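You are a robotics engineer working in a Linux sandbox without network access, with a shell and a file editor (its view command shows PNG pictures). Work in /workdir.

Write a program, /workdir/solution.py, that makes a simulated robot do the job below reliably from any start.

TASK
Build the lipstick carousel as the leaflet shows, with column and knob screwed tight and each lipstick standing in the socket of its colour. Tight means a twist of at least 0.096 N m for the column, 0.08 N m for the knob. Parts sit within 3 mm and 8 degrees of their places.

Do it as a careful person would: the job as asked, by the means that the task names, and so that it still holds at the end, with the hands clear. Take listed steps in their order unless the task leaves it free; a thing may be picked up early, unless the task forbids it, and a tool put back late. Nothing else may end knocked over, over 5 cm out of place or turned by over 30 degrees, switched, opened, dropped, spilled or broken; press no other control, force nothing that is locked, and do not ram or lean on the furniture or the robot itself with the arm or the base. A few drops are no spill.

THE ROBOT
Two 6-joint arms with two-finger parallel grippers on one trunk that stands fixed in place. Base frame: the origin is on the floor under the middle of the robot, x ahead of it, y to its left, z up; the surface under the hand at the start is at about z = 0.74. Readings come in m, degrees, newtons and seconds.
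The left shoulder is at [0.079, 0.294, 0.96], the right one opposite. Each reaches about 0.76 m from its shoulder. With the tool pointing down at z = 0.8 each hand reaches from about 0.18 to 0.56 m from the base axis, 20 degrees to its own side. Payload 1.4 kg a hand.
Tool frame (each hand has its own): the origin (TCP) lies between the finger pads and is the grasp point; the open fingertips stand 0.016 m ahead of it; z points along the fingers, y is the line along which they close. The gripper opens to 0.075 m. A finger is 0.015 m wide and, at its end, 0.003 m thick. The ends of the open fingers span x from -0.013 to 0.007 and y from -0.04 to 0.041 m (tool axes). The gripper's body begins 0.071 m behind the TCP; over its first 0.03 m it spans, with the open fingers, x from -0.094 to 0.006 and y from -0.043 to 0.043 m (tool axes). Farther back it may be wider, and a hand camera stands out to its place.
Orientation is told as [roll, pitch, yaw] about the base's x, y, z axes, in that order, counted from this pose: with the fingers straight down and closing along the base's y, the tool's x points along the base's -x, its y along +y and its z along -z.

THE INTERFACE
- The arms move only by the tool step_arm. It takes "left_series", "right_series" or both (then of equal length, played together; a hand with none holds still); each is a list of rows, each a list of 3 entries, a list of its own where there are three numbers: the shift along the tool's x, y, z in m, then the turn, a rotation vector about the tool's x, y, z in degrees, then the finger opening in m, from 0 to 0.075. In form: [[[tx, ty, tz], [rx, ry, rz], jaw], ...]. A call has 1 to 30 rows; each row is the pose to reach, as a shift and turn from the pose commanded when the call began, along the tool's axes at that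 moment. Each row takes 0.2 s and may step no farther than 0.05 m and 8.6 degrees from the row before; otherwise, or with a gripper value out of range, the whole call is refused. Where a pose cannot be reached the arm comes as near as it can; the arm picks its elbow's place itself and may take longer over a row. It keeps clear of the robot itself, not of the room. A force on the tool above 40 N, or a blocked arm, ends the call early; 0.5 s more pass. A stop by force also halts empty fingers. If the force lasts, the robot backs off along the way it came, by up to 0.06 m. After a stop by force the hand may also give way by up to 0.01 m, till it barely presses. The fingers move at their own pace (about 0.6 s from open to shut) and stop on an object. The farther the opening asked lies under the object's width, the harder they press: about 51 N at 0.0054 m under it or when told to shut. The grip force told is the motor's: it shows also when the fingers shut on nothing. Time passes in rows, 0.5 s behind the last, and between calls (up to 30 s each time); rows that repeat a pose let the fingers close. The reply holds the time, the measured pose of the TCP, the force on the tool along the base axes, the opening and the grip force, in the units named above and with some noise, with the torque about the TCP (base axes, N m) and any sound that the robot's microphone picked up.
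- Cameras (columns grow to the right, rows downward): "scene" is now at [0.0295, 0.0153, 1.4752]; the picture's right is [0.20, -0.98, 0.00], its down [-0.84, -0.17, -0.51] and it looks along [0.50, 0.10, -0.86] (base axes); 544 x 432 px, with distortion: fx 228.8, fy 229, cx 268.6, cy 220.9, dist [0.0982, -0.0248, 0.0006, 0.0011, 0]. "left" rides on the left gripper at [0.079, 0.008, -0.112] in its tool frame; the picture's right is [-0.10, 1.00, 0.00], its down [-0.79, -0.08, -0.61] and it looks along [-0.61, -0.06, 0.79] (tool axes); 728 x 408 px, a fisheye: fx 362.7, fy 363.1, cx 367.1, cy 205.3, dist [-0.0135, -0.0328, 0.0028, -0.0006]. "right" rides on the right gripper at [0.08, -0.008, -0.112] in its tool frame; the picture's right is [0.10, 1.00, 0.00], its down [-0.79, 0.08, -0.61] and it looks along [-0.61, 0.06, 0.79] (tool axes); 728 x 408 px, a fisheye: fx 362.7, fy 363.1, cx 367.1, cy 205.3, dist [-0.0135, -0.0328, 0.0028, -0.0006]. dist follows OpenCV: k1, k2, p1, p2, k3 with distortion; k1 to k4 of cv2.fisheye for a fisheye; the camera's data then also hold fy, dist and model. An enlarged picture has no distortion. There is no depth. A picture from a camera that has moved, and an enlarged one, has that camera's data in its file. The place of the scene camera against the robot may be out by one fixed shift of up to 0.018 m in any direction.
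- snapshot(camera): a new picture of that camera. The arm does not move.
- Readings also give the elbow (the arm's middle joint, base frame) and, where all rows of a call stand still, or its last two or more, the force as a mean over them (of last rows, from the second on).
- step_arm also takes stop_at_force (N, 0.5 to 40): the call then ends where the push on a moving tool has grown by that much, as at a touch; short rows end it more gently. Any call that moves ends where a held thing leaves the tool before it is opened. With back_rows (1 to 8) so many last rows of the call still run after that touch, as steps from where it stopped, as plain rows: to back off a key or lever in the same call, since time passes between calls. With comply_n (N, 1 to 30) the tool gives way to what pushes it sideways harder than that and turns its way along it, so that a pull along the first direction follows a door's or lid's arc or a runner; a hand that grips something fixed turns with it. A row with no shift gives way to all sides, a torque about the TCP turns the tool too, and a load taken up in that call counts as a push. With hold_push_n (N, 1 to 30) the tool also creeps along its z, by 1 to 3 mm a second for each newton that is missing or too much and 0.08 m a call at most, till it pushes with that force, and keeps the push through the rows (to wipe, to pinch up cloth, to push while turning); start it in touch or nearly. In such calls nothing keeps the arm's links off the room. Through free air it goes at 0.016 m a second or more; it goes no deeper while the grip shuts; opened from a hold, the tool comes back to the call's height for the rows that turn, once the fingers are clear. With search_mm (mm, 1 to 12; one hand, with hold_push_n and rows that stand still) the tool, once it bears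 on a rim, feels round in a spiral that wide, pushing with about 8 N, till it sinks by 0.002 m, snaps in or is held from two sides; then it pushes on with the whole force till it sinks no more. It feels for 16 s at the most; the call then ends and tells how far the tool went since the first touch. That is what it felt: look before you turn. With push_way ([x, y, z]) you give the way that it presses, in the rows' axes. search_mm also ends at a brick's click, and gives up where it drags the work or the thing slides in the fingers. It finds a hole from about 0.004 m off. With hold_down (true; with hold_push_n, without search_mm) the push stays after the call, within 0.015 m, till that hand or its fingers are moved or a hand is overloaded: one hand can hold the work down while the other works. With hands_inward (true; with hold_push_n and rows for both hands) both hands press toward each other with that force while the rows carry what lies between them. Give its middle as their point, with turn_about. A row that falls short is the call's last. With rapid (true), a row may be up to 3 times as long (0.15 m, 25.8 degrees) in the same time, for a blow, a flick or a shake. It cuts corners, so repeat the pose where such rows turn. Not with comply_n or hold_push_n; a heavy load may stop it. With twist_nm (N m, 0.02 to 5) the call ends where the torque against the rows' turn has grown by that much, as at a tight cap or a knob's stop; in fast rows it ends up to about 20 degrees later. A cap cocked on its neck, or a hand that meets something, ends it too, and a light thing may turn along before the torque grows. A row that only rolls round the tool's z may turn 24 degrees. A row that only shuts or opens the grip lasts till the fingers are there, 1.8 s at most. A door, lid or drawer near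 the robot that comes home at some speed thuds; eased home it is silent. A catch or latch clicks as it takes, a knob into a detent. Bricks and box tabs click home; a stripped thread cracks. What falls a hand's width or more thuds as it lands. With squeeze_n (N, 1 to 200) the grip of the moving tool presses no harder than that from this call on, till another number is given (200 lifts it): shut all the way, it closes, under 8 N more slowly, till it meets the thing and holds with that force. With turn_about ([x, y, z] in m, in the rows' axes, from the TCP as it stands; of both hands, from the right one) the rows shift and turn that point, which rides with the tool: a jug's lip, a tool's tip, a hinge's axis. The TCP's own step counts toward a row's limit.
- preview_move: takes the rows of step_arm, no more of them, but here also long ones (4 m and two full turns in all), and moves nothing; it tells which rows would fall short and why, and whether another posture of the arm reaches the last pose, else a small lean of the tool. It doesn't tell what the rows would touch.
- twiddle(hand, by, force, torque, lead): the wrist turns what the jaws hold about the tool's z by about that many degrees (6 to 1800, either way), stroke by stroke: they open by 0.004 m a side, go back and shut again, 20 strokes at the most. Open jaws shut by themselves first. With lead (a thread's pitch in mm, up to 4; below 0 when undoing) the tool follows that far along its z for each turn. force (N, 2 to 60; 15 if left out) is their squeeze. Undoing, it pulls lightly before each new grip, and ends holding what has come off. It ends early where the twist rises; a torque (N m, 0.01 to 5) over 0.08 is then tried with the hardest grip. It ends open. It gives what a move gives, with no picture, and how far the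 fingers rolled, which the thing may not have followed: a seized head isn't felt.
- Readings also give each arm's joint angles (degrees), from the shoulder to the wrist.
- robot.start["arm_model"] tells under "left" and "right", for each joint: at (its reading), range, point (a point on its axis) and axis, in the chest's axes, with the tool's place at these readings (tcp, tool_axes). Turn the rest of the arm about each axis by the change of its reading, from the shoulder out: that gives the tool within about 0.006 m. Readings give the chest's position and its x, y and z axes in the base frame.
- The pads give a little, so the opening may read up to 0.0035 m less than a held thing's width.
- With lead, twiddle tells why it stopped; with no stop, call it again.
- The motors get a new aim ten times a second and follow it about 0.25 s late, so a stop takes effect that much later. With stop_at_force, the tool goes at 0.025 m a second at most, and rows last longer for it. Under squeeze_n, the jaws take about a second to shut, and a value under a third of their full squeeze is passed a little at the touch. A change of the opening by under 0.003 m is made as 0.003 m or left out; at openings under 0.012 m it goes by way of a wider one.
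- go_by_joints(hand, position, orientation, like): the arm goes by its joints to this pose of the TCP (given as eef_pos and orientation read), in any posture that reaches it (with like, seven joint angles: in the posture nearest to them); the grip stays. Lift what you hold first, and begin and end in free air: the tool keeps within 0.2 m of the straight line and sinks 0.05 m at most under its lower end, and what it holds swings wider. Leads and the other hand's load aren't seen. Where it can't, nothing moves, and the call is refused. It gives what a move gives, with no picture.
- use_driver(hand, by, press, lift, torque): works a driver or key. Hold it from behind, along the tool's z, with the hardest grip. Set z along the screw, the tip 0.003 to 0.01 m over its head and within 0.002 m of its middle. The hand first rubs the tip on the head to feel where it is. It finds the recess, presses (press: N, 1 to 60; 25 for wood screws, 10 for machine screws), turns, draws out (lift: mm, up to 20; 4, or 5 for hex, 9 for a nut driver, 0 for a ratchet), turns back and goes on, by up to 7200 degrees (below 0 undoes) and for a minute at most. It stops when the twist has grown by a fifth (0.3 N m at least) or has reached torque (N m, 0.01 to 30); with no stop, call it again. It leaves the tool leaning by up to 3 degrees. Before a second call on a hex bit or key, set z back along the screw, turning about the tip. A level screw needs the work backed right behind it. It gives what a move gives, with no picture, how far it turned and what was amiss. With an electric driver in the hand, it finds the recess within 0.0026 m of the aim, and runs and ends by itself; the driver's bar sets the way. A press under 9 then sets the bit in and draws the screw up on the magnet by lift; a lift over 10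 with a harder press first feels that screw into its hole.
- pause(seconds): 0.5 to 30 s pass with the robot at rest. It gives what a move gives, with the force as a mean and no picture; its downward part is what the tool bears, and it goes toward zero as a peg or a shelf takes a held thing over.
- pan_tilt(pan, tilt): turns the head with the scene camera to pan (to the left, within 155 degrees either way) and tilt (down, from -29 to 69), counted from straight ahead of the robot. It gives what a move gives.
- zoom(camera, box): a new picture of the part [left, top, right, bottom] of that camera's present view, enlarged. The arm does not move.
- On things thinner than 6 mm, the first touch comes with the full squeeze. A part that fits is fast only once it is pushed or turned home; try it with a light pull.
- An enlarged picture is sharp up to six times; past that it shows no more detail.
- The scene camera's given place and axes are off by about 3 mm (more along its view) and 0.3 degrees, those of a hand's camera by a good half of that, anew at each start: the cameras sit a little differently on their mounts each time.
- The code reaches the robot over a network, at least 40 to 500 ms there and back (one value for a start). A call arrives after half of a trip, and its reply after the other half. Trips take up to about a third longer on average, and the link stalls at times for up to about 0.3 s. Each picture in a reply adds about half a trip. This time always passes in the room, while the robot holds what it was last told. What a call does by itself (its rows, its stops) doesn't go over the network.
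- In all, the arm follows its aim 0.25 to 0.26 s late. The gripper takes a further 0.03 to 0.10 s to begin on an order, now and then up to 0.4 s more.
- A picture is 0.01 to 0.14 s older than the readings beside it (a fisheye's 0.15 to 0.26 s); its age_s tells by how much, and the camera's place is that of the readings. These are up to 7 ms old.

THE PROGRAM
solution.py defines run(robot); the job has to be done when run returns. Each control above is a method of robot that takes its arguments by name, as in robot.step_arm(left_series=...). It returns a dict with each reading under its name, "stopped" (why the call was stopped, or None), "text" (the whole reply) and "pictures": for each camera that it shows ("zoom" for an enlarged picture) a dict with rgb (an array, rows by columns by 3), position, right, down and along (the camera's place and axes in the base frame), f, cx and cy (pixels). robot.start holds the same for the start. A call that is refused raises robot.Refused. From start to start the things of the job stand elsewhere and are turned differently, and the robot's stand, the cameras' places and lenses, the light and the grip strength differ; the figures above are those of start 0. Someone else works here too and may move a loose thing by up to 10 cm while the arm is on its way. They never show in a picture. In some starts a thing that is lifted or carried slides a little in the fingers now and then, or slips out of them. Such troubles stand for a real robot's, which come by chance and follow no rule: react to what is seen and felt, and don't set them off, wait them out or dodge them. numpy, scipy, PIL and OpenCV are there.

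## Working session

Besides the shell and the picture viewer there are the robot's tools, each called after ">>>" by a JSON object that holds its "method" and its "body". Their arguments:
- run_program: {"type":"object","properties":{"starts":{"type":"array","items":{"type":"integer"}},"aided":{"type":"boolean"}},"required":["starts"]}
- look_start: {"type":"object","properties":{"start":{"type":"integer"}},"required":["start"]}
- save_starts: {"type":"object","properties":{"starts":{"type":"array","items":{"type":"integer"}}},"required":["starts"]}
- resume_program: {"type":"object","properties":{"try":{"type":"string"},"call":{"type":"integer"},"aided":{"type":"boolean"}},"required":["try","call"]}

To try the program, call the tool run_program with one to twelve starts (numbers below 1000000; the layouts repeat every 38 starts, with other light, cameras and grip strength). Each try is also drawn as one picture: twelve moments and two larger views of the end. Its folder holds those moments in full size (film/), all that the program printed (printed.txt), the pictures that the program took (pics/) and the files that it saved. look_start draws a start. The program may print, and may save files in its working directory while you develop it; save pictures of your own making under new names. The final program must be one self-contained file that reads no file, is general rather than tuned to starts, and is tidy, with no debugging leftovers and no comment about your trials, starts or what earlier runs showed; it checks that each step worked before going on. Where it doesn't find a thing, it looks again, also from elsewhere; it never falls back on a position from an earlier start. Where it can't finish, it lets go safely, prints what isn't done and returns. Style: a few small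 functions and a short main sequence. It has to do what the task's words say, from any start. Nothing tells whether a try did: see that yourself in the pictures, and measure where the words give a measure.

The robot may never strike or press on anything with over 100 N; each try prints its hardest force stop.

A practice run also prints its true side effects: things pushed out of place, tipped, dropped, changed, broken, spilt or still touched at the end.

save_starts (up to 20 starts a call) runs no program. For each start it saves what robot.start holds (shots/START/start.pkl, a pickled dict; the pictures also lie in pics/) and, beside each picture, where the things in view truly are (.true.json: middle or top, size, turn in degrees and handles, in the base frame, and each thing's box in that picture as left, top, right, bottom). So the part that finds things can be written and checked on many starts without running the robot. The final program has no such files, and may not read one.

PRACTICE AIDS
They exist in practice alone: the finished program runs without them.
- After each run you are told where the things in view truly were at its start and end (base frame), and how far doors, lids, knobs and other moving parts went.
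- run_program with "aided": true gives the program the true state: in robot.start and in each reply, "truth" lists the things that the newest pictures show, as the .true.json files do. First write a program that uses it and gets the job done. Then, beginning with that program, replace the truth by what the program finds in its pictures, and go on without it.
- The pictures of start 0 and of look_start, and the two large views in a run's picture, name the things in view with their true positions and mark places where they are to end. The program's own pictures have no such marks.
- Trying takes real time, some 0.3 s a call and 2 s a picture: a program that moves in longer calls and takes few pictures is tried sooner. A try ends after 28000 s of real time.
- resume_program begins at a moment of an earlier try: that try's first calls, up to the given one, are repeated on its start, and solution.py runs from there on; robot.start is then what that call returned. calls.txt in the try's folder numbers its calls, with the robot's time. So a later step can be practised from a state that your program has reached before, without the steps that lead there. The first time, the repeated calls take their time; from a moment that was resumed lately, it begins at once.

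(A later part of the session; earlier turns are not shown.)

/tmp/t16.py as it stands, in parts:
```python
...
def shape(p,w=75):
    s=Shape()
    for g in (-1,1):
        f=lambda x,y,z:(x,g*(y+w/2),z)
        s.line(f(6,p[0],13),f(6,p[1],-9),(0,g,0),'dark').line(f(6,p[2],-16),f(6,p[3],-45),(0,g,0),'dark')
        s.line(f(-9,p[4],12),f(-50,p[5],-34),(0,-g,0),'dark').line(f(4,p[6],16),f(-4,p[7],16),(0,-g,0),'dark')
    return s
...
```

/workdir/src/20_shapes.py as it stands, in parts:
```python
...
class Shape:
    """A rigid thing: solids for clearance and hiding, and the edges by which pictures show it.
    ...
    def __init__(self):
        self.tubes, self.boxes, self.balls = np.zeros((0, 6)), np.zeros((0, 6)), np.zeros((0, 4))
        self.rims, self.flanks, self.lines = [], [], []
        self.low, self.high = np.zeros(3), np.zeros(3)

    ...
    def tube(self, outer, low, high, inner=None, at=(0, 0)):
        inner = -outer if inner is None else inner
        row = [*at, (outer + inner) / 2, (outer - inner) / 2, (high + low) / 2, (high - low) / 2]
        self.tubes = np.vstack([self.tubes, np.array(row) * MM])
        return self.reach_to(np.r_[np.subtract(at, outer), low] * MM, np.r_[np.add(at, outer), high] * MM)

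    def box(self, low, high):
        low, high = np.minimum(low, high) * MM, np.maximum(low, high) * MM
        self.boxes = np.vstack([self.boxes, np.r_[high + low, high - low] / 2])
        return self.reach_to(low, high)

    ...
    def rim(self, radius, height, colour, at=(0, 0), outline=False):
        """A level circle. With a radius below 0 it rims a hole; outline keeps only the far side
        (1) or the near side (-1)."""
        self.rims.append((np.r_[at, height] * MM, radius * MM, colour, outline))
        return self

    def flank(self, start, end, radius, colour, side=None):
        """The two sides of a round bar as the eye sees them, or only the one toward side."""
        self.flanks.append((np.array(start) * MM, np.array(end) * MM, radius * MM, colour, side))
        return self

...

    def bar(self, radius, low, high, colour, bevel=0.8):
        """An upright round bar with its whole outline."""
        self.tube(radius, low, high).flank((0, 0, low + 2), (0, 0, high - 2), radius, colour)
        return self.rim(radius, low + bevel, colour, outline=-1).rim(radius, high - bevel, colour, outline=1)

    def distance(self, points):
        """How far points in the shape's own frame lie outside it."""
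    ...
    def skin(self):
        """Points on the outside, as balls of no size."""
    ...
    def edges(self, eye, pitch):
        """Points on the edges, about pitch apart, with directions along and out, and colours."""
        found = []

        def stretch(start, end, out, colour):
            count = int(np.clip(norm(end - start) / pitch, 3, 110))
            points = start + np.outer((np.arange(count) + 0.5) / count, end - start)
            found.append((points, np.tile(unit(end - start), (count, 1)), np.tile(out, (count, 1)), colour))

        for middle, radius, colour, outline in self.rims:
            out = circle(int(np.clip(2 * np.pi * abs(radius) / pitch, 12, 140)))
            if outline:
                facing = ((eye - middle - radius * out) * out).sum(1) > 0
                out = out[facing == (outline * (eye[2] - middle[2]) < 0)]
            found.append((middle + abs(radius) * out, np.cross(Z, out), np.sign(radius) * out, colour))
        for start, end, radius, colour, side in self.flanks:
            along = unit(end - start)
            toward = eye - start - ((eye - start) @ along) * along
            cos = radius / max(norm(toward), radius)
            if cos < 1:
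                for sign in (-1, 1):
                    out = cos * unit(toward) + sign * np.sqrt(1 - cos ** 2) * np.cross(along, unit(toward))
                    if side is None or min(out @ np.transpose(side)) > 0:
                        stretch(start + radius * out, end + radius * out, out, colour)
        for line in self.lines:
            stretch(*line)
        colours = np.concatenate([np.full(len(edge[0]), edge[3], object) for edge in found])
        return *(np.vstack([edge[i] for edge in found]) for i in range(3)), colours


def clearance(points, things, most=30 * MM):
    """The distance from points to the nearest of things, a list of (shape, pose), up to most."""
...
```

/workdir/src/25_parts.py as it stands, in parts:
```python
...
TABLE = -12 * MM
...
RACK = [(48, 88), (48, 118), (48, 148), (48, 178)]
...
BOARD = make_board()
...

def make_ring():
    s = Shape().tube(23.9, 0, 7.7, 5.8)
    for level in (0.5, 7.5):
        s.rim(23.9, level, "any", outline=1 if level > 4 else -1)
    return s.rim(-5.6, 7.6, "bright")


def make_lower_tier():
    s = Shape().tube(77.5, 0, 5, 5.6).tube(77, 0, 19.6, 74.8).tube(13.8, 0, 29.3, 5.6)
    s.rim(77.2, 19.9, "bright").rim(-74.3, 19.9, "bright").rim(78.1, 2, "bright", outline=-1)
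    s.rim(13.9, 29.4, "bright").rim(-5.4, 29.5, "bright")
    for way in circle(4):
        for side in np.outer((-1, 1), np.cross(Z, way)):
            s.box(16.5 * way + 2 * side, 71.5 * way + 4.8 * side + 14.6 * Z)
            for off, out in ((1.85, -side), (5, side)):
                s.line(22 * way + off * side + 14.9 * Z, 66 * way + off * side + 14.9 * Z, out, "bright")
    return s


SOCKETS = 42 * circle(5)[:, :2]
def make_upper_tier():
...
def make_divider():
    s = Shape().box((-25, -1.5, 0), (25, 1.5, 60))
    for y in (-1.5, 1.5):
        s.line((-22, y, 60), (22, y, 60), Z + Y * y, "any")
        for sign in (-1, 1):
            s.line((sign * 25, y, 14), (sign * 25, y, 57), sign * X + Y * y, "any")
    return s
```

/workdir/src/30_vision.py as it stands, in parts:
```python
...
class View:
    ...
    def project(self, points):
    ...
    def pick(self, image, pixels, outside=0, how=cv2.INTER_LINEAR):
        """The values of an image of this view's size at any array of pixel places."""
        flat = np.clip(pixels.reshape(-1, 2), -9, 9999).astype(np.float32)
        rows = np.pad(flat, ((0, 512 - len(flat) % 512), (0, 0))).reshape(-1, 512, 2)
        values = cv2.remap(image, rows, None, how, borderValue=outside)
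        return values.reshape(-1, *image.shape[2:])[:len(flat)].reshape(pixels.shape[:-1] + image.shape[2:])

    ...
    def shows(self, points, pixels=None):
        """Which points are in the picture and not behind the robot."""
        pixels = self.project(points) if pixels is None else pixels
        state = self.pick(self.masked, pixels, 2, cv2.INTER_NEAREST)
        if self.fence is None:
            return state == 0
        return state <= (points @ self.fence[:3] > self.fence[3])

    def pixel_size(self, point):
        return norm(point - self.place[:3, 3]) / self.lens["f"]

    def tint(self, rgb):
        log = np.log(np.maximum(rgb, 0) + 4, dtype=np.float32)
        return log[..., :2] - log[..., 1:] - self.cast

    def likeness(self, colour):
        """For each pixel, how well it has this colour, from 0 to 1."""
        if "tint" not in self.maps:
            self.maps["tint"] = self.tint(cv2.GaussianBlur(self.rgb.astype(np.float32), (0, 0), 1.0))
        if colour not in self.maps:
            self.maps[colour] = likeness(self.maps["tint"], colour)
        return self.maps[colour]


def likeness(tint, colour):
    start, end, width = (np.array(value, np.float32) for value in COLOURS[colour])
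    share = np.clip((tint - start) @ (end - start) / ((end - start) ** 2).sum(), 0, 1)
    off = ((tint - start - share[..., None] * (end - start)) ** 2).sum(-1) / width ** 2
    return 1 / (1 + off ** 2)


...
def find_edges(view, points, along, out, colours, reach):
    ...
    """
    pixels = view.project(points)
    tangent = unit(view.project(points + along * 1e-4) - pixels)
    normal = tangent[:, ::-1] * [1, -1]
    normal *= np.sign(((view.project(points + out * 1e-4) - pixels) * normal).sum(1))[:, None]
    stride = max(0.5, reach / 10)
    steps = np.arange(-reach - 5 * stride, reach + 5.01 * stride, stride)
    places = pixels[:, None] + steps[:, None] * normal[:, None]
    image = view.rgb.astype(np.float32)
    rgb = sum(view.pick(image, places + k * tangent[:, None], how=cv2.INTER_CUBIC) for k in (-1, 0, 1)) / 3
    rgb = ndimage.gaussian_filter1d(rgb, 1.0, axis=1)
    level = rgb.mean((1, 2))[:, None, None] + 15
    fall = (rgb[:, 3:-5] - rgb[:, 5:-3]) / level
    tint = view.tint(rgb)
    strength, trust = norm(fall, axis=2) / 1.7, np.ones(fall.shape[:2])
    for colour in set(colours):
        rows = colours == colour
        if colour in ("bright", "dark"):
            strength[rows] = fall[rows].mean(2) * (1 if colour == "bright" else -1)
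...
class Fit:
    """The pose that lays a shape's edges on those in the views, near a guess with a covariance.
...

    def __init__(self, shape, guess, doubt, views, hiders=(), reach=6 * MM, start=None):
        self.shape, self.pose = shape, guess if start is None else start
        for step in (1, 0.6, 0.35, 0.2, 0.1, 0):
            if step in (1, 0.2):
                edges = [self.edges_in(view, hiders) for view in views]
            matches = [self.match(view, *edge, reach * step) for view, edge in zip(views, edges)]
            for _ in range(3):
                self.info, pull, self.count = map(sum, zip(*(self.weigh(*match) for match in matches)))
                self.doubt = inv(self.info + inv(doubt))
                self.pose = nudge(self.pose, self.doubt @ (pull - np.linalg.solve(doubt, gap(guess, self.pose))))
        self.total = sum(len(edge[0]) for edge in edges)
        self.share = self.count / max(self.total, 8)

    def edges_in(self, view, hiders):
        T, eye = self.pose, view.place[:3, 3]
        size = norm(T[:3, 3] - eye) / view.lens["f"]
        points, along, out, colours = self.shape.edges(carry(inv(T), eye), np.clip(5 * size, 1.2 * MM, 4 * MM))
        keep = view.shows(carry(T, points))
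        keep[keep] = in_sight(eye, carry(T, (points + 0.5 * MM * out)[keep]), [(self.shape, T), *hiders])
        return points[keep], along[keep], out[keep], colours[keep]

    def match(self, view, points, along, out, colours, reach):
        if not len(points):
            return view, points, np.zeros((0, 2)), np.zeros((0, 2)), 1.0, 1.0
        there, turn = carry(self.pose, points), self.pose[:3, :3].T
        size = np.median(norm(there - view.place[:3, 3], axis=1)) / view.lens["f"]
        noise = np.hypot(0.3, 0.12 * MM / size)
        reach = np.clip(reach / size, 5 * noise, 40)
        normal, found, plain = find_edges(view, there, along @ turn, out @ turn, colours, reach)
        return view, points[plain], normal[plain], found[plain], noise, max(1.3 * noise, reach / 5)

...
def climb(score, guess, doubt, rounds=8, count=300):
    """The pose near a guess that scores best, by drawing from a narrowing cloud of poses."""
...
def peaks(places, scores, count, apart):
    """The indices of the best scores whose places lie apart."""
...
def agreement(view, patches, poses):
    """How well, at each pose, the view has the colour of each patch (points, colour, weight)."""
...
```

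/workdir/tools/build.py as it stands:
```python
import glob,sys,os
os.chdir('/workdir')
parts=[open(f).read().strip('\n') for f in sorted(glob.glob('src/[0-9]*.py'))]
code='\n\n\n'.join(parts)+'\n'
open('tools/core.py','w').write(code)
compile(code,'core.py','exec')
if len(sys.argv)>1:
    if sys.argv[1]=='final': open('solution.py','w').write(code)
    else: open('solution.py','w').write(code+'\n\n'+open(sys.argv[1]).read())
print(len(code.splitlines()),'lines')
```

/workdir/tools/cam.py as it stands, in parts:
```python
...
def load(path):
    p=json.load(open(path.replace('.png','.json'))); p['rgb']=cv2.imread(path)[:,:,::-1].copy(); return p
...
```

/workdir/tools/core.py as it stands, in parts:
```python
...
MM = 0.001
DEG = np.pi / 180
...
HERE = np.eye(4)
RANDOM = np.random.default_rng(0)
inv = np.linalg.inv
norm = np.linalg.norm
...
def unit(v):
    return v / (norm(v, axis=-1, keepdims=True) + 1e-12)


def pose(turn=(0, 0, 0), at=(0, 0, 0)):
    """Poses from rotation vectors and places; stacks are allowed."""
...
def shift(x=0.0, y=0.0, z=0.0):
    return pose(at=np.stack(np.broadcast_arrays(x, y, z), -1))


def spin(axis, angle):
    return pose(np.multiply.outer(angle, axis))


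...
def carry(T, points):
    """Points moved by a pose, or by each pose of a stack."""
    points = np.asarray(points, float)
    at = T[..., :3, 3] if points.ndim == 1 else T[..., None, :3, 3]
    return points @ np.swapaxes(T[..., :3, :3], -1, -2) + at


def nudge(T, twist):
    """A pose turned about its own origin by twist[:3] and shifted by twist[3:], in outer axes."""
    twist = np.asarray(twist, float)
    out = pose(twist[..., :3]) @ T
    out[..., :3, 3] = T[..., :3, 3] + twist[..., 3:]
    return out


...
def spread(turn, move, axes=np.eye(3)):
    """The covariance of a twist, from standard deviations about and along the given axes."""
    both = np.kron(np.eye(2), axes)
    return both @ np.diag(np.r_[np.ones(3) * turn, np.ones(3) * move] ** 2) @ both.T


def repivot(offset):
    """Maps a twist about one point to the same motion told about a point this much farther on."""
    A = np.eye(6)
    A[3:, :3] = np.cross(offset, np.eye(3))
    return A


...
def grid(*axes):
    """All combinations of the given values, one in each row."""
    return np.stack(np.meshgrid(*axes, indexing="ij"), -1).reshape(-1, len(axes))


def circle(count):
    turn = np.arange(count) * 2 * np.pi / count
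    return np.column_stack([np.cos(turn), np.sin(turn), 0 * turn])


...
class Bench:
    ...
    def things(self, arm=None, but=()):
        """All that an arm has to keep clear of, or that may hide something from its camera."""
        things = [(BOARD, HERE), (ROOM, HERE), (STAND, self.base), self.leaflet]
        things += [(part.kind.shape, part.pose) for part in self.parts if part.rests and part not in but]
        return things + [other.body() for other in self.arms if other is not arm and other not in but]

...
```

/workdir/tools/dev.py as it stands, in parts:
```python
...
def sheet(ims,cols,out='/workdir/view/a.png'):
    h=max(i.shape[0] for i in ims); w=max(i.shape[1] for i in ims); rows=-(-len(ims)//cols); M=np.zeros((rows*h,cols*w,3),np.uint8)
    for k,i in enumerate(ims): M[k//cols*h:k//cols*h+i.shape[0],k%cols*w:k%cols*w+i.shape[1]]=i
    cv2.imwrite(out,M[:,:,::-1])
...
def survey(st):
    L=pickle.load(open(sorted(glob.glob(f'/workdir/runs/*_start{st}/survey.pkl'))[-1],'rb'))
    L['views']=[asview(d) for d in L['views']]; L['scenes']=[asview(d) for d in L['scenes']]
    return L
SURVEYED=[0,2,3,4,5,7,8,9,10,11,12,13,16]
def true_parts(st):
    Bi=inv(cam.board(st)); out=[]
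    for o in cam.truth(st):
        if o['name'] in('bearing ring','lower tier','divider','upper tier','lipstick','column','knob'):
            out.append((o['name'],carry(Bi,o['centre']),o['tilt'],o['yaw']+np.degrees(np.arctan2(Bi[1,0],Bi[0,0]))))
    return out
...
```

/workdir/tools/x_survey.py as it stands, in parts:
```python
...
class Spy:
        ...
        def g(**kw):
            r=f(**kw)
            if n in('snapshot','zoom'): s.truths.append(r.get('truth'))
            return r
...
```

View /workdir/view/a.png

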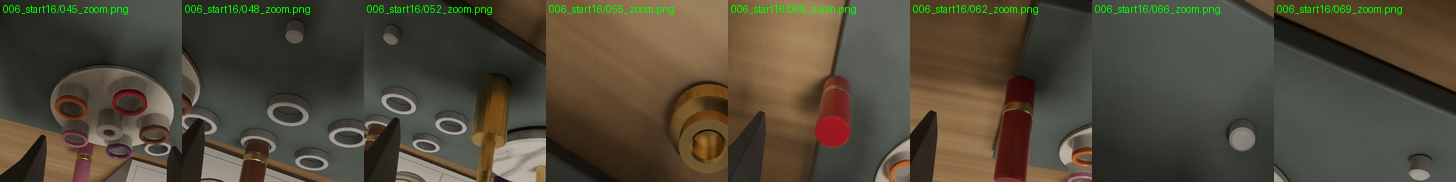

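```bash
cd /workdir && export PYTHONPATH=$PYTHONPATH:/workdir/tools OMP_NUM_THREADS=1 && cat >> src/25_parts.py <<'E'


def make_column():
    s = Shape().bar(12.4, 0, 50, "gold").rim(-5.3, 0, "any")
    return s.tube(5, 0, 86).flank((0, 0, 53), (0, 0, 84), 4.9, "gold").rim(4.8, 85.5, "gold", outline=1)


def make_knob():
    s = Shape().bar(14, 14, 27.5, "gold").tube(10, 0, 16).flank((0, 0, 1), (0, 0, 12), 10, "gold")
    return s.rim(10, 0.3, "any").rim(-5.4, 0, "any")


def make_lipstick(colour):
    s = Shape().tube(10, 0, 72).rim(10, 0.8, colour, outline=-1).rim(10, 71.2, colour, outline=1)
    for low, high in ((2, 18), (29, 70)):
        s.flank((0, 0, low), (0, 0, high), 10, colour)
    return s.band(10.3, 20.5, 26, colour)


def make_leaflet():
    """The sheet, from the middle of its lower edge, with the wedge that it lies on."""
    s = Shape().box((-8, -211, -200), (297, 211, 0)).line((0, -205, 0), (0, 205, 0), -X, "white")
    for sign in (-1, 1):
        s.line((5, sign * 210, 0), (290, sign * 210, 0), sign * Y, "white")
    return s


LEAFLET = make_leaflet()
SLOPE = shift(z=-6 * MM) @ spin(Y, -60 * DEG)
E
python3 - <<'E'
s=open('/workdir/src/20_shapes.py').read()
s=s.replace('''    def bar(self,''','''    def band(self, radius, low, high, colour):
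        """The two edges of a band round a bar of this colour."""
        self.bands += [(radius * MM, low * MM, Z, colour), (radius * MM, high * MM, -Z, colour)]
        return self

    def bar(self,''')
s=s.replace("self.rims, self.flanks, self.lines = [], [], []","self.rims, self.flanks, self.bands, self.lines = [], [], [], []")
s=s.replace('''        for line in self.lines:
''','''        for radius, level, out, colour in self.bands:
            front = circle(40)[circle(40) @ unit(eye * [1, 1, 0]) > 0.5]
            found.append((radius * front + level * Z, np.cross(Z, front), np.tile(out, (len(front), 1)), colour))
        for line in self.lines:
''')
open('/workdir/src/20_shapes.py','w').write(s)
E
cat > src/35_finding.py <<'E'
# ---------------------------------------------------------------- finding the parts

FLIP = spin(X, np.pi)
STANDING = HERE[None]


def lying(radius, count=24):
    return shift(z=radius * MM) @ spin(Z, np.arange(count) * 2 * np.pi / count) @ spin(Y, np.pi / 2)


class Kind:
    """A kind of part: its shape and colour, how it may lie on a flat top, and its twins, which
    are the turns about its middle that leave its coloured patch much the same."""

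    def __init__(self, name, shape, colour, lies, twins=STANDING):
        self.name, self.shape, self.colour, self.skin = name, shape, colour, shape.skin()
        self.middle = shift(z=shape.high[2] / 2)
        self.lies, self.twins = lies, self.middle @ twins @ inv(self.middle)
        points = RANDOM.uniform(shape.low - 12 * MM, shape.high + 12 * MM, (20000, 3))
        depth = shape.distance(points)
        self.inside = points[depth < 0][:80]
        self.outside = points[(depth > 7 * MM) & (norm(points[:, :2], axis=1) > shape.high[0])][:60]


class Part:
    """A loose part. It rests at its pose unless a hand holds it."""

    def __init__(self, kind):
        self.kind, self.pose, self.doubt, self.rests = kind, None, None, False

    @property
    def middle(self):
        return (self.pose @ self.kind.middle)[:3, 3]


class Hull:
    """For each cell of a space over the table, how well the views agree that it has a colour."""

    STEP = 4 * MM

    def __init__(self, views, low, high, things):
        axes = [np.arange(a, b, self.STEP, np.float32) for a, b in zip(low, high)]
        self.low, self.size, self.cells = np.array(low), [len(axis) for axis in axes], grid(*axes)
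        self.views, self.glows, self.count = [], {}, np.full(len(self.cells), 0.5, np.float32)
        for view in views:
            near = np.flatnonzero(norm(self.cells - view.place[:3, 3].astype(np.float32), axis=1) < 0.42)
            pixels = view.project(self.cells[near]).astype(np.float32)
            shown = view.shows(self.cells[near], pixels)
            self.views.append((view, near[shown], pixels[shown]))
            self.count[near[shown]] += 1
        self.clear(things)

    def clear(self, things):
        """Leaves out the cells that known things fill."""
        self.count[clearance(self.cells, things, 3 * MM) < 2 * MM] = np.inf

    def glow(self, colour):
        if colour not in self.glows:
            self.glows[colour] = np.zeros(len(self.cells), np.float32)
            for view, cells, pixels in self.views:
                self.glows[colour][cells] += view.pick(view.likeness(colour), pixels)
        return (self.glows[colour] / self.count).reshape(self.size)

    def guesses(self, kind, count):
        """The poses at which a kind of part best fills the cells of its colour."""
        glow = self.glow(kind.colour)

        def score(middles):
            inside, outside = (ndimage.map_coordinates(
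                glow, np.moveaxis((carry(middles @ inv(kind.middle), points) - self.low) / self.STEP, -1, 0), order=1
            ).mean(-1) for points in (kind.inside, kind.outside))
            return inside - 0.5 * outside

        strength = ndimage.uniform_filter(glow[:, :, :12].max(2), 5)[::2, ::2]
        spots = np.argwhere(strength > 0.2)
        spots = spots[np.argsort(-strength[tuple(spots.T)])[:8000 // len(kind.lies)]] * 2 * self.STEP + self.low[:2]
        lies = kind.lies @ kind.middle
        lies[:, :2, 3] = 0
        tries = (shift(*spots.T, [[0], [TABLE]]).reshape(-1, 1, 4, 4) @ lies).reshape(-1, 4, 4)
        tilt = 0.3 * DEG / norm(kind.shape.high)
        for best in peaks(tries[:, :3, 3], score(tries), count, 15 * MM) if len(tries) else ():
            yield climb(score, tries[best], spread(tilt * 2, 4 * MM), count=200) @ inv(kind.middle)


def best_views(views, kind, T, count=5):
    """The nearest of the views that show most of a part."""
    middle = (T @ kind.middle)[:3, 3]
    shown = [view for view in views if view.shows(carry(T, kind.inside)).mean() > 0.5]
    return sorted(shown, key=lambda view: view.pixel_size(middle))[:count]


def fit_part(kind, guess, views, hiders, twins=STANDING):
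    """The best fit near a rough guess, or None if the views do not bear it out."""
    views = best_views(views, kind, guess)
    if not views:
        return None
    to_origin = repivot(guess[:3, 3] - (guess @ kind.middle)[:3, 3])
    doubt = to_origin @ spread(0.2 * DEG / norm(kind.shape.high), 4 * MM) @ to_origin.T
    fits = [Fit(kind.shape, guess @ twin, doubt, views, hiders, 5 * MM) for twin in twins]
    return max(fits, key=lambda fit: fit.count * fit.share)


def find_leaflet(views):
    """The leaflet's pose, or None."""
    white = np.vstack([grid([6, 14], range(-200, 201, 20), [0]), grid(range(20, 290, 20), [-204, 204], [0])]) * MM
    wood = np.vstack([grid([-8, -20], range(-200, 201, 20), [0]), grid(range(0, 130, 10), [-218, 218], [0])]) * MM

    def score(poses):
        return sum(agreement(view, [(white, "white", 0.01), (wood, "wood", 0.01)], poses) for view in views)

    x, y, yaw = grid(np.arange(0.11, 0.3, 0.014), np.arange(-0.2, 0.21, 0.04), np.arange(-24, 25, 6) * DEG).T
    guesses = shift(x, y) @ spin(Z, yaw) @ SLOPE
    doubt = spread([0.1 * DEG, 0.3 * DEG, 3 * DEG], [8 * MM, 20 * MM, 0.5 * MM])
    guess = climb(score, guesses[score(guesses).argmax()], doubt, count=150)
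    fit = Fit(LEAFLET, guess, doubt, views, reach=10 * MM)
    return fit.pose if fit.share > 0.4 else None


def on_end(height):
    return (shift(z=height * MM) @ FLIP)[None]


RING = Kind("bearing ring", make_ring(), "white", STANDING)
LOWER_TIER = Kind("lower tier", make_lower_tier(), "white", STANDING, spin(Z, np.arange(0, 90, 9) * DEG))
UPPER_TIER = Kind("upper tier", make_upper_tier(), "white", STANDING, spin(Z, np.arange(0, 72, 9) * DEG))
DIVIDER = Kind("divider", make_divider(), "rose", np.vstack([spin(Z, np.arange(0, 180, 15) * DEG), lying(1.5, 12) @ spin(Z, np.pi / 2)]))
COLUMN = Kind("column", make_column(), "gold", np.vstack([STANDING, lying(12.5)]), np.array([HERE, FLIP]))
KNOB = Kind("knob", make_knob(), "gold", np.vstack([STANDING, on_end(28), lying(14, 8)]), np.array([HERE, FLIP]))
LIPSTICKS = [Kind(colour + " lipstick", make_lipstick(colour), colour, np.vstack([STANDING, lying(10)[:12]]),
                  np.array([HERE, FLIP])) for colour in ("red", "orange", "pink", "purple", "brown")]
E
python3 tools/build.py; cat > /tmp/t8.py <<'E'
from dev import *
OUT={}
for st in ([int(a) for a in sys.argv[1:]] or SURVEYED):
    t=time.process_time()
    L=survey(st); V=[v for v in L['views'] if v.located]; tp=true_parts(st)
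    leaf=find_leaflet(V); things=[(BOARD,HERE),(LEAFLET,leaf)]; t1=time.process_time()
    H=Hull(V,(-.23,-.52,-.012),(.33,.52,.076),things); t2=time.process_time(); s=''; res=[]
    def note(k,f,alt=''):
        global s
        c=(f.pose@k.middle)[:3,3]; n,tc,tt,ty=min([p for p in tp if p[0] in k.name],key=lambda p:norm(p[1]-c))
        tilt=np.degrees(np.arccos(f.pose[2,2])); e=norm(tc-c)/MM
        s+=f" {k.name[:3]}{'!!' if e>2.5 or abs(tilt-tt)>4 else ''} {e:.1f}/{tilt-tt:.0f}/{f.share:.2f}{alt};"
        things.append((k.shape,f.pose)); H.clear(things[-1:]); res.append((k.name,f.pose))
    for x,y in RACK: note(DIVIDER,fit_part(DIVIDER,shift(x*MM,y*MM),V,things+[(DIVIDER.shape,shift(a*MM,b*MM)) for a,b in RACK if b>y]))
    s=s.replace(' div','')
    for k in LIPSTICKS+[LOWER_TIER,UPPER_TIER,COLUMN,KNOB,RING]:
        fits=[f for f in (fit_part(k,g,V,things,k.twins) for g in H.guesses(k,2)) if f]
        if not fits: s+=f' {k.name} NONE;'; continue
        f=max(fits,key=lambda f:f.count*f.share); o=[g.share for g in fits if norm((g.pose@k.middle-f.pose@k.middle)[:3,3])>.01]
        note(k,f,'(%.2f)'%max(o) if o else '')
    print(st,s,'cpu %.1f %.1f %.1f'%(t1-t,t2-t1,time.process_time()-t2)); OUT[st]=(leaf,res)
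pickle.dump(OUT,open('/tmp/found.pkl','wb'))
E
python3 /tmp/t8.py 0 4 10 12
```

```text
1255 lines
0  0.1/1/0.76; 0.3/0/0.85; 0.1/0/0.92; 0.1/0/0.94; red!! 0.3/180/0.55; ora 0.7/-1/0.66; pin 2.0/2/0.62(0.33); pur 0.8/1/0.58; bro 1.9/1/0.66; low!! 2.6/1/0.25; upp 0.4/0/0.76(0.16); col 0.8/1/0.63(0.38); kno!! 8.2/146/0.39; bea!! 389.5/-26/0.00(0.00); cpu 1.0 1.1 22.0
4  0.2/0/0.86; 0.1/0/0.91; 0.3/0/0.82; 0.1/0/0.76; red!! 0.3/180/0.44; ora 1.1/-0/0.82; pin!! 17.6/35/0.35; pur 0.8/1/0.70(0.28); bro 1.3/0/0.83(0.33); low!! 3.6/3/0.32; upp 1.4/-0/0.60; col 2.1/-3/0.61(0.45); kno!! 9.1/148/0.39(0.49); bea!! 2.0/6/0.61(0.00); cpu 1.0 0.9 21.4
10  0.2/1/0.87; 0.4/0/0.90; 0.4/0/0.98; 0.5/0/0.97; red 0.5/0/0.65; ora!! 0.4/180/0.42; pin 0.9/0/0.74; pur 0.8/0/0.64; bro 0.5/1/0.60; low 0.4/0/0.67; upp 0.3/0/0.73(0.15); col 0.8/2/0.79(0.36); kno!! 1.9/-19/0.47(0.37); bea!! 2.6/8/0.56(0.18); cpu 1.0 0.8 20.9
12  0.3/0/0.89; 0.1/0/0.92; 0.2/0/0.97; 0.3/0/0.92; red!! 7.3/0/0.54; ora 0.6/0/0.75; pin 1.6/-0/0.69; pur!! 5.8/168/0.39; bro 0.7/0/0.81; low 0.5/0/0.77; upp 0.4/0/0.80(0.15); col 1.8/3/0.74(0.25); kno!! 4.8/56/0.47; bea!! 1.7/7/0.59(0.30); cpu 1.0 0.9 20.0
```

```bash
cd /workdir && export PYTHONPATH=$PYTHONPATH:/workdir/tools OMP_NUM_THREADS=1 && cat >> tools/dev.py <<'E'
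KINDS={k.name:k for k in [RING,LOWER_TIER,UPPER_TIER,DIVIDER,COLUMN,KNOB]+LIPSTICKS}
def overlay(v,kind,T,n=200,hiders=(),half=None,gamma=.75):
    """crop about the part, with the model's edge points: green matched, red not"""
    c=(T@kind.middle)[:3,3]; half=half or 0.6*norm(kind.shape.high-kind.shape.low)*(.8 if 'tier' in kind.name else 1)
    u=v.project(c[None])[0]; r=half/v.pixel_size(c); k=n/(2*r)
    M=np.array([[k,0,n/2-k*u[0]],[0,k,n/2-k*u[1]]]); im=cv2.warpAffine(v.rgb,M,(n,n),flags=cv2.INTER_CUBIC); im=(255*np.clip(im/max(np.percentile(im,99.5),1),0,1)**gamma).astype(np.uint8)
    f=Fit.__new__(Fit); f.shape=kind.shape; f.pose=T; E=f.edges_in(v,hiders)
    if len(E[0]):
        _,P,nrm,found,noise,_=f.match(v,*E,0); good=P[np.abs(((found-v.project(carry(T,P)))*nrm).sum(1))<2.2*noise]
        for Q,col in((E[0],(255,0,0)),(good,(0,255,0))):
            for p in v.project(carry(T,Q)): cv2.circle(im,tuple(np.round((M@[*p,1])*16).astype(int).tolist()),12,col,-1,cv2.LINE_AA,4)
    return im
E
cat > /tmp/t9.py <<'E'
from dev import *
F=pickle.load(open('/tmp/found.pkl','rb')); ims=[]
for a in sys.argv[1:]:
    st,n=a.split(':'); st=int(st); V=[v for v in survey(st)['views'] if v.located]
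    name,T=[r for r in F[st][1] if r[0].startswith(n)][0]; k=KINDS[name]
    W=best_views(V,k,T)[:4]; ims+=[overlay(v,k,T,190) for v in W]+[np.zeros((190,190,3),np.uint8)]*(4-len(W))
sheet(ims,8)
E
python3 /tmp/t9.py 0:red 0:low 0:kno 4:bea 4:pin 12:red 10:kno 10:col
```

```text
(no output)
```

View /workdir/view/a.png

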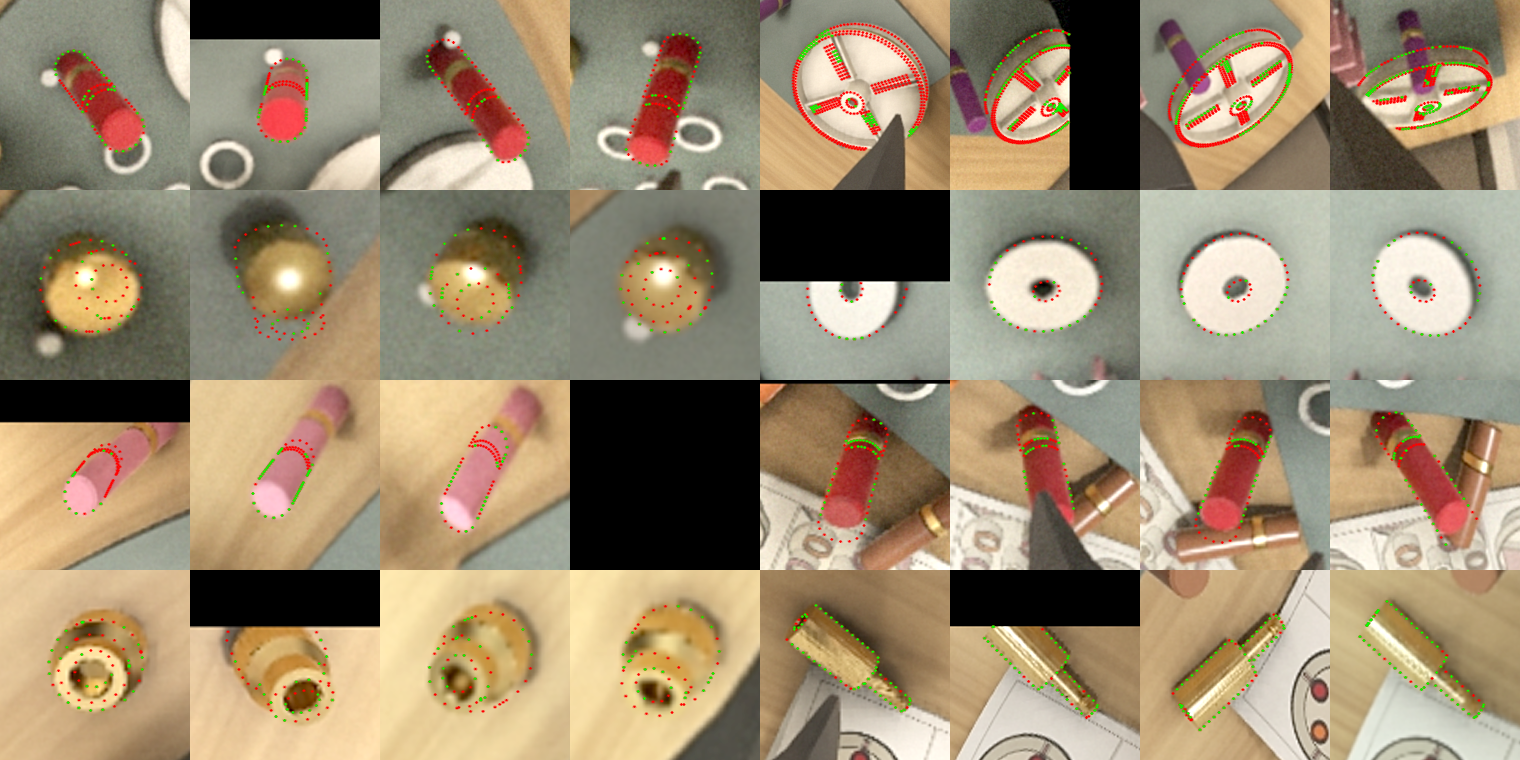

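```bash
cd /workdir && export PYTHONPATH=$PYTHONPATH:/workdir/tools OMP_NUM_THREADS=1 && python3 - <<'E'
s=open('src/30_vision.py').read()
s=s.replace('''        if "tint" not in self.maps:
            self.maps["tint"] = self.tint(cv2.GaussianBlur(self.rgb.astype(np.float32), (0, 0), 1.0))
        if colour not in self.maps:
            self.maps[colour] = likeness(self.maps["tint"], colour)
        return self.maps[colour]
''','''        if "tint" not in self.maps:
            self.maps["tint"] = self.tint(cv2.GaussianBlur(self.rgb.astype(np.float32), (0, 0), 1.0))
        if colour not in self.maps:
            if colour == "dark":
                grey = self.rgb.mean(2, dtype=np.float32)
                self.maps[colour] = 1 - grey / (cv2.GaussianBlur(grey, (0, 0), self.lens["f"] / 45) + 1)
            elif colour == "vivid":
                self.maps[colour] = np.clip(2.5 * self.maps["tint"][..., 0] - 0.3, 0, 1)
            else:
                self.maps[colour] = likeness(self.maps["tint"], colour)
        return self.maps[colour]
''')
s=s.replace('''    def __init__(self, shape, guess, doubt, views, hiders=(), reach=6 * MM, start=None):
        self.shape, self.pose = shape, guess if start is None else start
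        for step in (1, 0.6, 0.35, 0.2, 0.1, 0):
            if step in (1, 0.2):
''','''    def __init__(self, shape, guess, doubt, views, hiders=(), reach=6 * MM, start=None, slop=0.12 * MM):
        self.shape, self.pose, self.slop, sighted = shape, guess if start is None else start, slop, None
        for step in (1, 0.6, 0.35, 0.2, 0.1, 0):
            if sighted is None or np.abs(self.pose - sighted).max(1) @ [1, 1, 1, 0] > 0.05 or norm((self.pose - sighted)[:3, 3]) > 2 * MM:
                sighted = self.pose
''')
s=s.replace("noise = np.hypot(0.3, 0.12 * MM / size)","noise = np.hypot(0.3, self.slop / size)")
s=s.replace('''        self.share = self.count / max(self.total, 8)
''','''        self.share, self.merit = self.count / max(self.total, 8), self.count - 0.35 * self.total
''')
s=s.replace('''    image = view.rgb.astype(np.float32)
    rgb = sum(view.pick(image, places + k * tangent[:, None], how=cv2.INTER_CUBIC) for k in (-1, 0, 1)) / 3
''','''    places = places + np.multiply.outer([-1, 0, 1], tangent)[:, :, None]
    rgb = view.pick(view.rgb, places, how=cv2.INTER_CUBIC).mean(0, dtype=np.float32)
''')
open('src/30_vision.py','w').write(s)
s=open('src/25_parts.py').read()
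a=s.index('def make_ring'); b=s.index('def make_lower_tier')
s=s[:a]+'''def make_ring():
    return Shape().tube(23.9, 0, 7.7, 5.8).rim(23.9, 7.7, "bright").rim(-5.6, 7.7, "bright")


'''+s[b:]
open('src/25_parts.py','w').write(s)
s=open('tools/dev.py').read()
s=s.replace("f.shape=kind.shape; f.pose=T;","f.shape=kind.shape; f.pose=T; f.slop=slop;").replace("half=None,gamma=.75)","half=None,gamma=.75,slop=.35*MM)")
open('tools/dev.py','w').write(s)
s=open('src/35_finding.py').read()
a=s.index('class Kind:'); b=s.index('class Part:')
s=s[:a]+'''class Kind:
    """A kind of part: its shape and colour, and its postures, the ways it may lie on a flat top.

    twins are turns about its middle that leave its outline much the same, and marks are the
    coloured patches that tell them apart.
    """

    def __init__(self, name, shape, colour, postures, twins=STANDING, marks=()):
        self.name, self.shape, self.colour, self.skin = name, shape, colour, shape.skin()
        self.middle, self.size = shift(z=shape.high[2] / 2), norm(shape.high - shape.low) / 2
        self.postures = [lies @ self.middle for lies in postures]
        self.twins, self.marks = self.middle @ twins @ inv(self.middle), marks
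        points = RANDOM.uniform(shape.low - 12 * MM, shape.high + 12 * MM, (20000, 3))
        depth = shape.distance(points)
        self.inside = points[depth < 0][:80]
        self.outside = points[(depth > 7 * MM) & (norm(points[:, :2], axis=1) > shape.high[0])][:60]

    def doubt(self, T, move, flat=False):
        """The covariance of a pose whose outside may be off by so much."""
        scale = np.array([0.03, 0.03, 1]) if flat else 1
        to_origin = repivot(T[:3, 3] - (T @ self.middle)[:3, 3])
        return to_origin @ spread(scale * move / self.size, move * np.where(flat, [1, 1, 0.08], 1)) @ to_origin.T


'''+s[b:]
a=s.index('    def clear(self'); b=s.index('def find_leaflet')
s=s[:a]+'''    def clear(self, things):
        """Leaves out the cells that known things fill."""
        self.free &= clearance(self.cells, things, 3 * MM).reshape(self.size) > 2 * MM

    def glow(self, colour):
        glow = np.zeros(len(self.cells), np.float32)
        for view, cells, pixels in self.views:
            glow[cells] += view.pick(view.likeness(colour), pixels)
        return (glow / self.count).reshape(self.size)

    def guesses(self, kind):
        """For each likely place of a kind of part, the poses that best fill the cells of its
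        colour there, each with whether it lies flat."""
        glow = self.glow(kind.colour)
        unexplained = glow * self.free

        def score(poses):
            inside, outside = (ndimage.map_coordinates(
                cells, np.moveaxis((carry(poses, points) - self.low) / self.STEP, -1, 0), order=1).mean(-1)
                for cells, points in ((unexplained, kind.inside), (glow, kind.outside)))
            return inside - 0.8 * outside

        strength = ndimage.uniform_filter(unexplained[:, :, :12].max(2), 5)[::2, ::2]
        x, y = (np.argwhere(strength > 0.2) * 2 * self.STEP + self.low[:2]).T
        order = np.argsort(-strength[strength > 0.2])[:8000 // sum(map(len, kind.postures))]
        spots = shift(x, y, np.where((np.abs(x) < 0.1) & (np.abs(y) < 0.39), 0, TABLE))[order, None]
        if not len(spots):
            return
        tries = [spots @ nudge(lies, np.pad(-lies[:, :2, 3], ((0, 0), (3, 1)))) @ inv(kind.middle) for lies in kind.postures]
        scores = [score(some) for some in tries]
        for spot in peaks(spots[:, 0, :3, 3], np.hstack(scores).max(1), 4, 25 * MM):
            near = norm((spots - spots[spot])[:, 0, :3, 3], axis=1) < 20 * MM
            seeds = [some[near].reshape(-1, 4, 4)[marks[near].argmax()] for some, marks in zip(tries, scores)]
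            seeds = np.array([climb(score, seed, kind.doubt(seed, 4 * MM, True), 5, 150) for seed in seeds])
            merits = score(seeds)
            best = seeds[merits.argmax()]
            yield [(seed, True) for seed in seeds[merits >= merits.max() - 0.15]] + [
                (climb(score, best, kind.doubt(best, 7 * MM), count=200), False)]


def best_views(views, kind, T, count=5):
    """The nearest of the views that show most of a part."""
    middle = (T @ kind.middle)[:3, 3]
    shown = [view for view in views if view.shows(carry(T, kind.inside)).mean() > 0.5]
    return sorted(shown, key=lambda view: view.pixel_size(middle))[:count]


def fit_part(kind, guesses, views, hiders):
    """The best fit to several views from rough guesses at one place."""
    views, fits = best_views(views, kind, guesses[0][0]), []
    for guess, flat in guesses if views else ():
        for reach in (5 * MM, 3 * MM) if kind.marks else (5 * MM,):
            twins = guess @ kind.twins
            guess = twins[np.argmax(sum(agreement(view, kind.marks, twins) for view in views))]
            fit = Fit(kind.shape, guess, kind.doubt(guess, 4 * MM, flat), views, hiders, reach, slop=0.35 * MM)
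            guess = fit.pose
        fit.flat = flat
        fits.append(fit)
    return max(fits, key=lambda fit: fit.merit + 0.06 * fit.total * fit.flat, default=None)


def find_part(kind, hull, views, hiders):
    """The best fit of a kind of part anywhere in a hull, or None."""
    fits = []
    for guesses in hull.guesses(kind):
        fits += filter(None, [fit_part(kind, guesses, views, hiders)])
        if fits and fits[-1].share > 0.65:
            break
    return max(fits, key=lambda fit: fit.merit, default=None)


'''+s[b:]
s=s.replace("self.views, self.glows, self.count = [], {}, np.full(len(self.cells), 0.5, np.float32)","self.views, self.count, self.free = [], np.full(len(self.cells), 0.5, np.float32), True")
a=s.index('def on_end')
s=s[:a]+'''def turns(stop, step):
    return spin(Z, np.arange(0, stop, step) * DEG)


SLOTS = np.vstack([radius * MM * circle(4) for radius in range(24, 68, 4)]) + 13 * MM * Z
COLLARS = (np.pad(SOCKETS, ((0, 0), (0, 1)))[:, None] + 12.2 * circle(16) + 21.5 * Z) * MM
RING = Kind("bearing ring", make_ring(), "white", [STANDING])
LOWER_TIER = Kind("lower tier", make_lower_tier(), "white", [STANDING], turns(90, 1), [(SLOTS, "dark", 1)])
UPPER_TIER = Kind("upper tier", make_upper_tier(), "white", [STANDING], turns(72, 1), [(np.vstack(COLLARS), "vivid", 1)])
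DIVIDER = Kind("divider", make_divider(), "rose", [turns(180, 15), lying(1.5, 12) @ spin(Z, np.pi / 2)])
COLUMN = Kind("column", make_column(), "gold", [STANDING, lying(12.5)])
KNOB = Kind("knob", make_knob(), "gold", [STANDING, shift(z=28 * MM) @ FLIP[None], lying(14, 12)])
LIPSTICKS = [Kind(colour + " lipstick", make_lipstick(colour), colour, [STANDING, lying(10)[:12]], np.array([HERE, FLIP]),
                  [(10 * MM * circle(16) + 23 * MM * Z, colour, -1)]) for colour in ("red", "orange", "pink", "purple", "brown")]
'''
open('src/35_finding.py','w').write(s)
s=open('/tmp/t8.py').read()
s=s.replace("fit_part(DIVIDER,shift(x*MM,y*MM),","fit_part(DIVIDER,[(shift(x*MM,y*MM),True)],")
a=s.index("        fits=[f for"); b=s.index("    print(st,s")
s=s[:a]+'''        f=find_part(k,H,V,things)
        if not f: s+=f' {k.name} NONE;'; continue
        note(k,f,'' if f.flat else 'F')
'''+s[b:]
s=s.replace("    s=s.replace(' div','')","    s=s if '!' in s else ''")
s=s.replace("pickle.dump(OUT,","import os\nOUT={**(pickle.load(open('/tmp/found.pkl','rb')) if os.path.exists('/tmp/found.pkl') else {}),**OUT}\npickle.dump(OUT,")
open('/tmp/t8.py','w').write(s)
E
python3 tools/build.py; (python3 /tmp/t8.py 0 2 3 4 5 7 > /tmp/o1 2>&1 & python3 /tmp/t8.py 8 9 10 11 12 13 16 > /tmp/o2 2>&1; wait; cat /tmp/o1 /tmp/o2)
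```

```text
1292 lines
0  red 0.5/0/0.78; ora 0.7/-0/0.79; pin 1.1/0/0.72; pur 0.2/0/0.78; bro 1.4/0/0.76F; low 0.4/0/0.64; upp 0.4/0/0.88; col 0.7/0/0.69; kno 0.8/0/0.55; bea 0.7/-1/0.66F; cpu 0.9 0.9 20.0
2  red 0.6/0/0.86F; ora 0.3/0/0.91; pin 0.5/0/0.66; pur 0.1/-0/0.93F; bro 0.2/0/0.82; low 0.5/0/0.87; upp 1.2/-1/0.76F; col 0.7/0/0.77; kno 1.6/0/0.75; bea 0.4/0/0.95; cpu 0.9 0.9 13.4
3  red 0.1/0/0.64; ora 0.3/0/0.83; pin 1.4/0/0.64; pur 0.1/0/0.75; bro 0.6/0/0.73; low!! 2.3/6/0.43F; upp 0.4/0/0.88; col 1.3/-0/0.76; kno!! 4.8/48/0.67F; bea 0.4/0/0.98; cpu 0.8 0.7 25.0
4  red 0.3/0/0.72; ora 1.0/-0/0.85; pin!! 16.5/35/0.38F; pur 0.7/1/0.85F; bro 1.2/-0/0.78F; low 0.2/0/0.82; upp 1.0/-1/0.76F; col 0.8/-0/0.76; kno!! 4.6/38/0.63F; bea 0.5/0/0.94; cpu 0.8 0.6 22.7
5  red 0.2/0/0.82; ora 0.4/0/0.84; pin 1.3/-0/0.87F; pur 0.7/-0/0.93F; bro 0.3/0/0.77; low 0.6/0/0.94; upp 0.1/0/0.83; col!! 37.5/-1/0.49; kno!! 5.7/56/0.79F; bea 0.2/0/1.00; cpu 0.7 0.7 16.1
7  red 0.4/0/0.80; ora 0.6/0/0.78; pin 0.8/0/0.80; pur 0.7/0/0.87; bro 1.1/-0/0.78; low!! 25.5/0/0.19; upp 0.9/-0/0.65F; col 0.7/0/0.78F; kno 1.0/0/0.70; bea 1.2/0/0.99; cpu 0.6 0.5 21.3
8  red 0.8/0/0.77F; ora 0.6/0/0.73; pin 0.6/0/0.60; pur 0.2/-0/0.89F; bro 0.6/0/0.71; low 0.6/0/0.81; upp 0.4/0/0.75; col 1.4/3/0.52F; kno!! 6.7/55/0.79F; bea 0.4/0/0.96; cpu 0.9 0.9 19.7
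9  red 0.2/0/0.81; ora 0.2/0/0.83; pin 0.6/0/0.64; pur 0.6/-0/0.84F; bro 0.8/-0/0.78; low 0.4/0/0.78; upp 0.1/0/0.90; col 1.5/0/0.85; kno!! 1.4/-5/0.74F; bea 0.5/0/0.95; cpu 0.8 0.8 18.3
10  red 0.3/0/0.85; ora 0.2/0/0.70; pin 0.8/-0/0.71; pur 0.6/0/0.82; bro 0.2/0/0.83; low 0.4/0/0.73; upp 0.3/0/0.81; col 0.6/0/0.80; kno 1.0/-0/0.71; bea 0.3/0/1.00; cpu 0.8 0.8 13.9
11  red 0.9/-0/0.72; ora 0.5/0/0.92; pin 0.4/0/0.59; pur 0.1/0/0.84; bro 0.5/0/0.87; low 0.6/0/0.80; upp 0.3/0/0.86; col!! 83.2/-33/0.44F; kno!! 83.1/90/0.41; bea 0.5/0/1.00; cpu 0.8 0.6 22.7
12  red 0.4/0/0.81; ora 0.6/0/0.85; pin 0.6/0/0.67; pur 0.2/0/0.82; bro 0.7/0/0.77F; low 0.5/0/0.84; upp 0.2/0/0.89; col 1.0/0/0.74; kno 1.4/0/0.74; bea 0.5/0/0.97; cpu 0.8 0.7 12.9
13  red 0.4/-0/0.80F; ora 0.5/0/0.88; pin 1.6/-0/0.79; pur 0.3/0/0.70; bro 1.3/-1/0.71F; low 0.6/0/0.79; upp 0.4/0/0.80F; col 0.8/-0/0.69; kno 0.6/-0/0.70; bea!! 298.5/0/0.67; cpu 0.8 0.7 15.0
16  red 0.6/0/0.61; ora 0.9/0/0.85; pin 0.6/0/0.65; pur 0.3/0/0.84; bro 0.3/0/0.77; low 0.5/0/0.67; upp 0.2/0/0.88; col 0.2/0/0.81; kno 0.5/-0/0.72; bea 0.5/1/0.96F; cpu 1.0 0.8 27.6
```

```bash
cd /workdir && export PYTHONPATH=$PYTHONPATH:/workdir/tools OMP_NUM_THREADS=1 && python3 /tmp/t8.py 3 4 5 7 >/dev/null;  python3 /tmp/t8.py 11 13 >/dev/null; python3 /tmp/t9.py 3:low 7:low 5:col 11:col 5:kno 2:kno 13:bea 13:kno
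```

```text
(no output)
```

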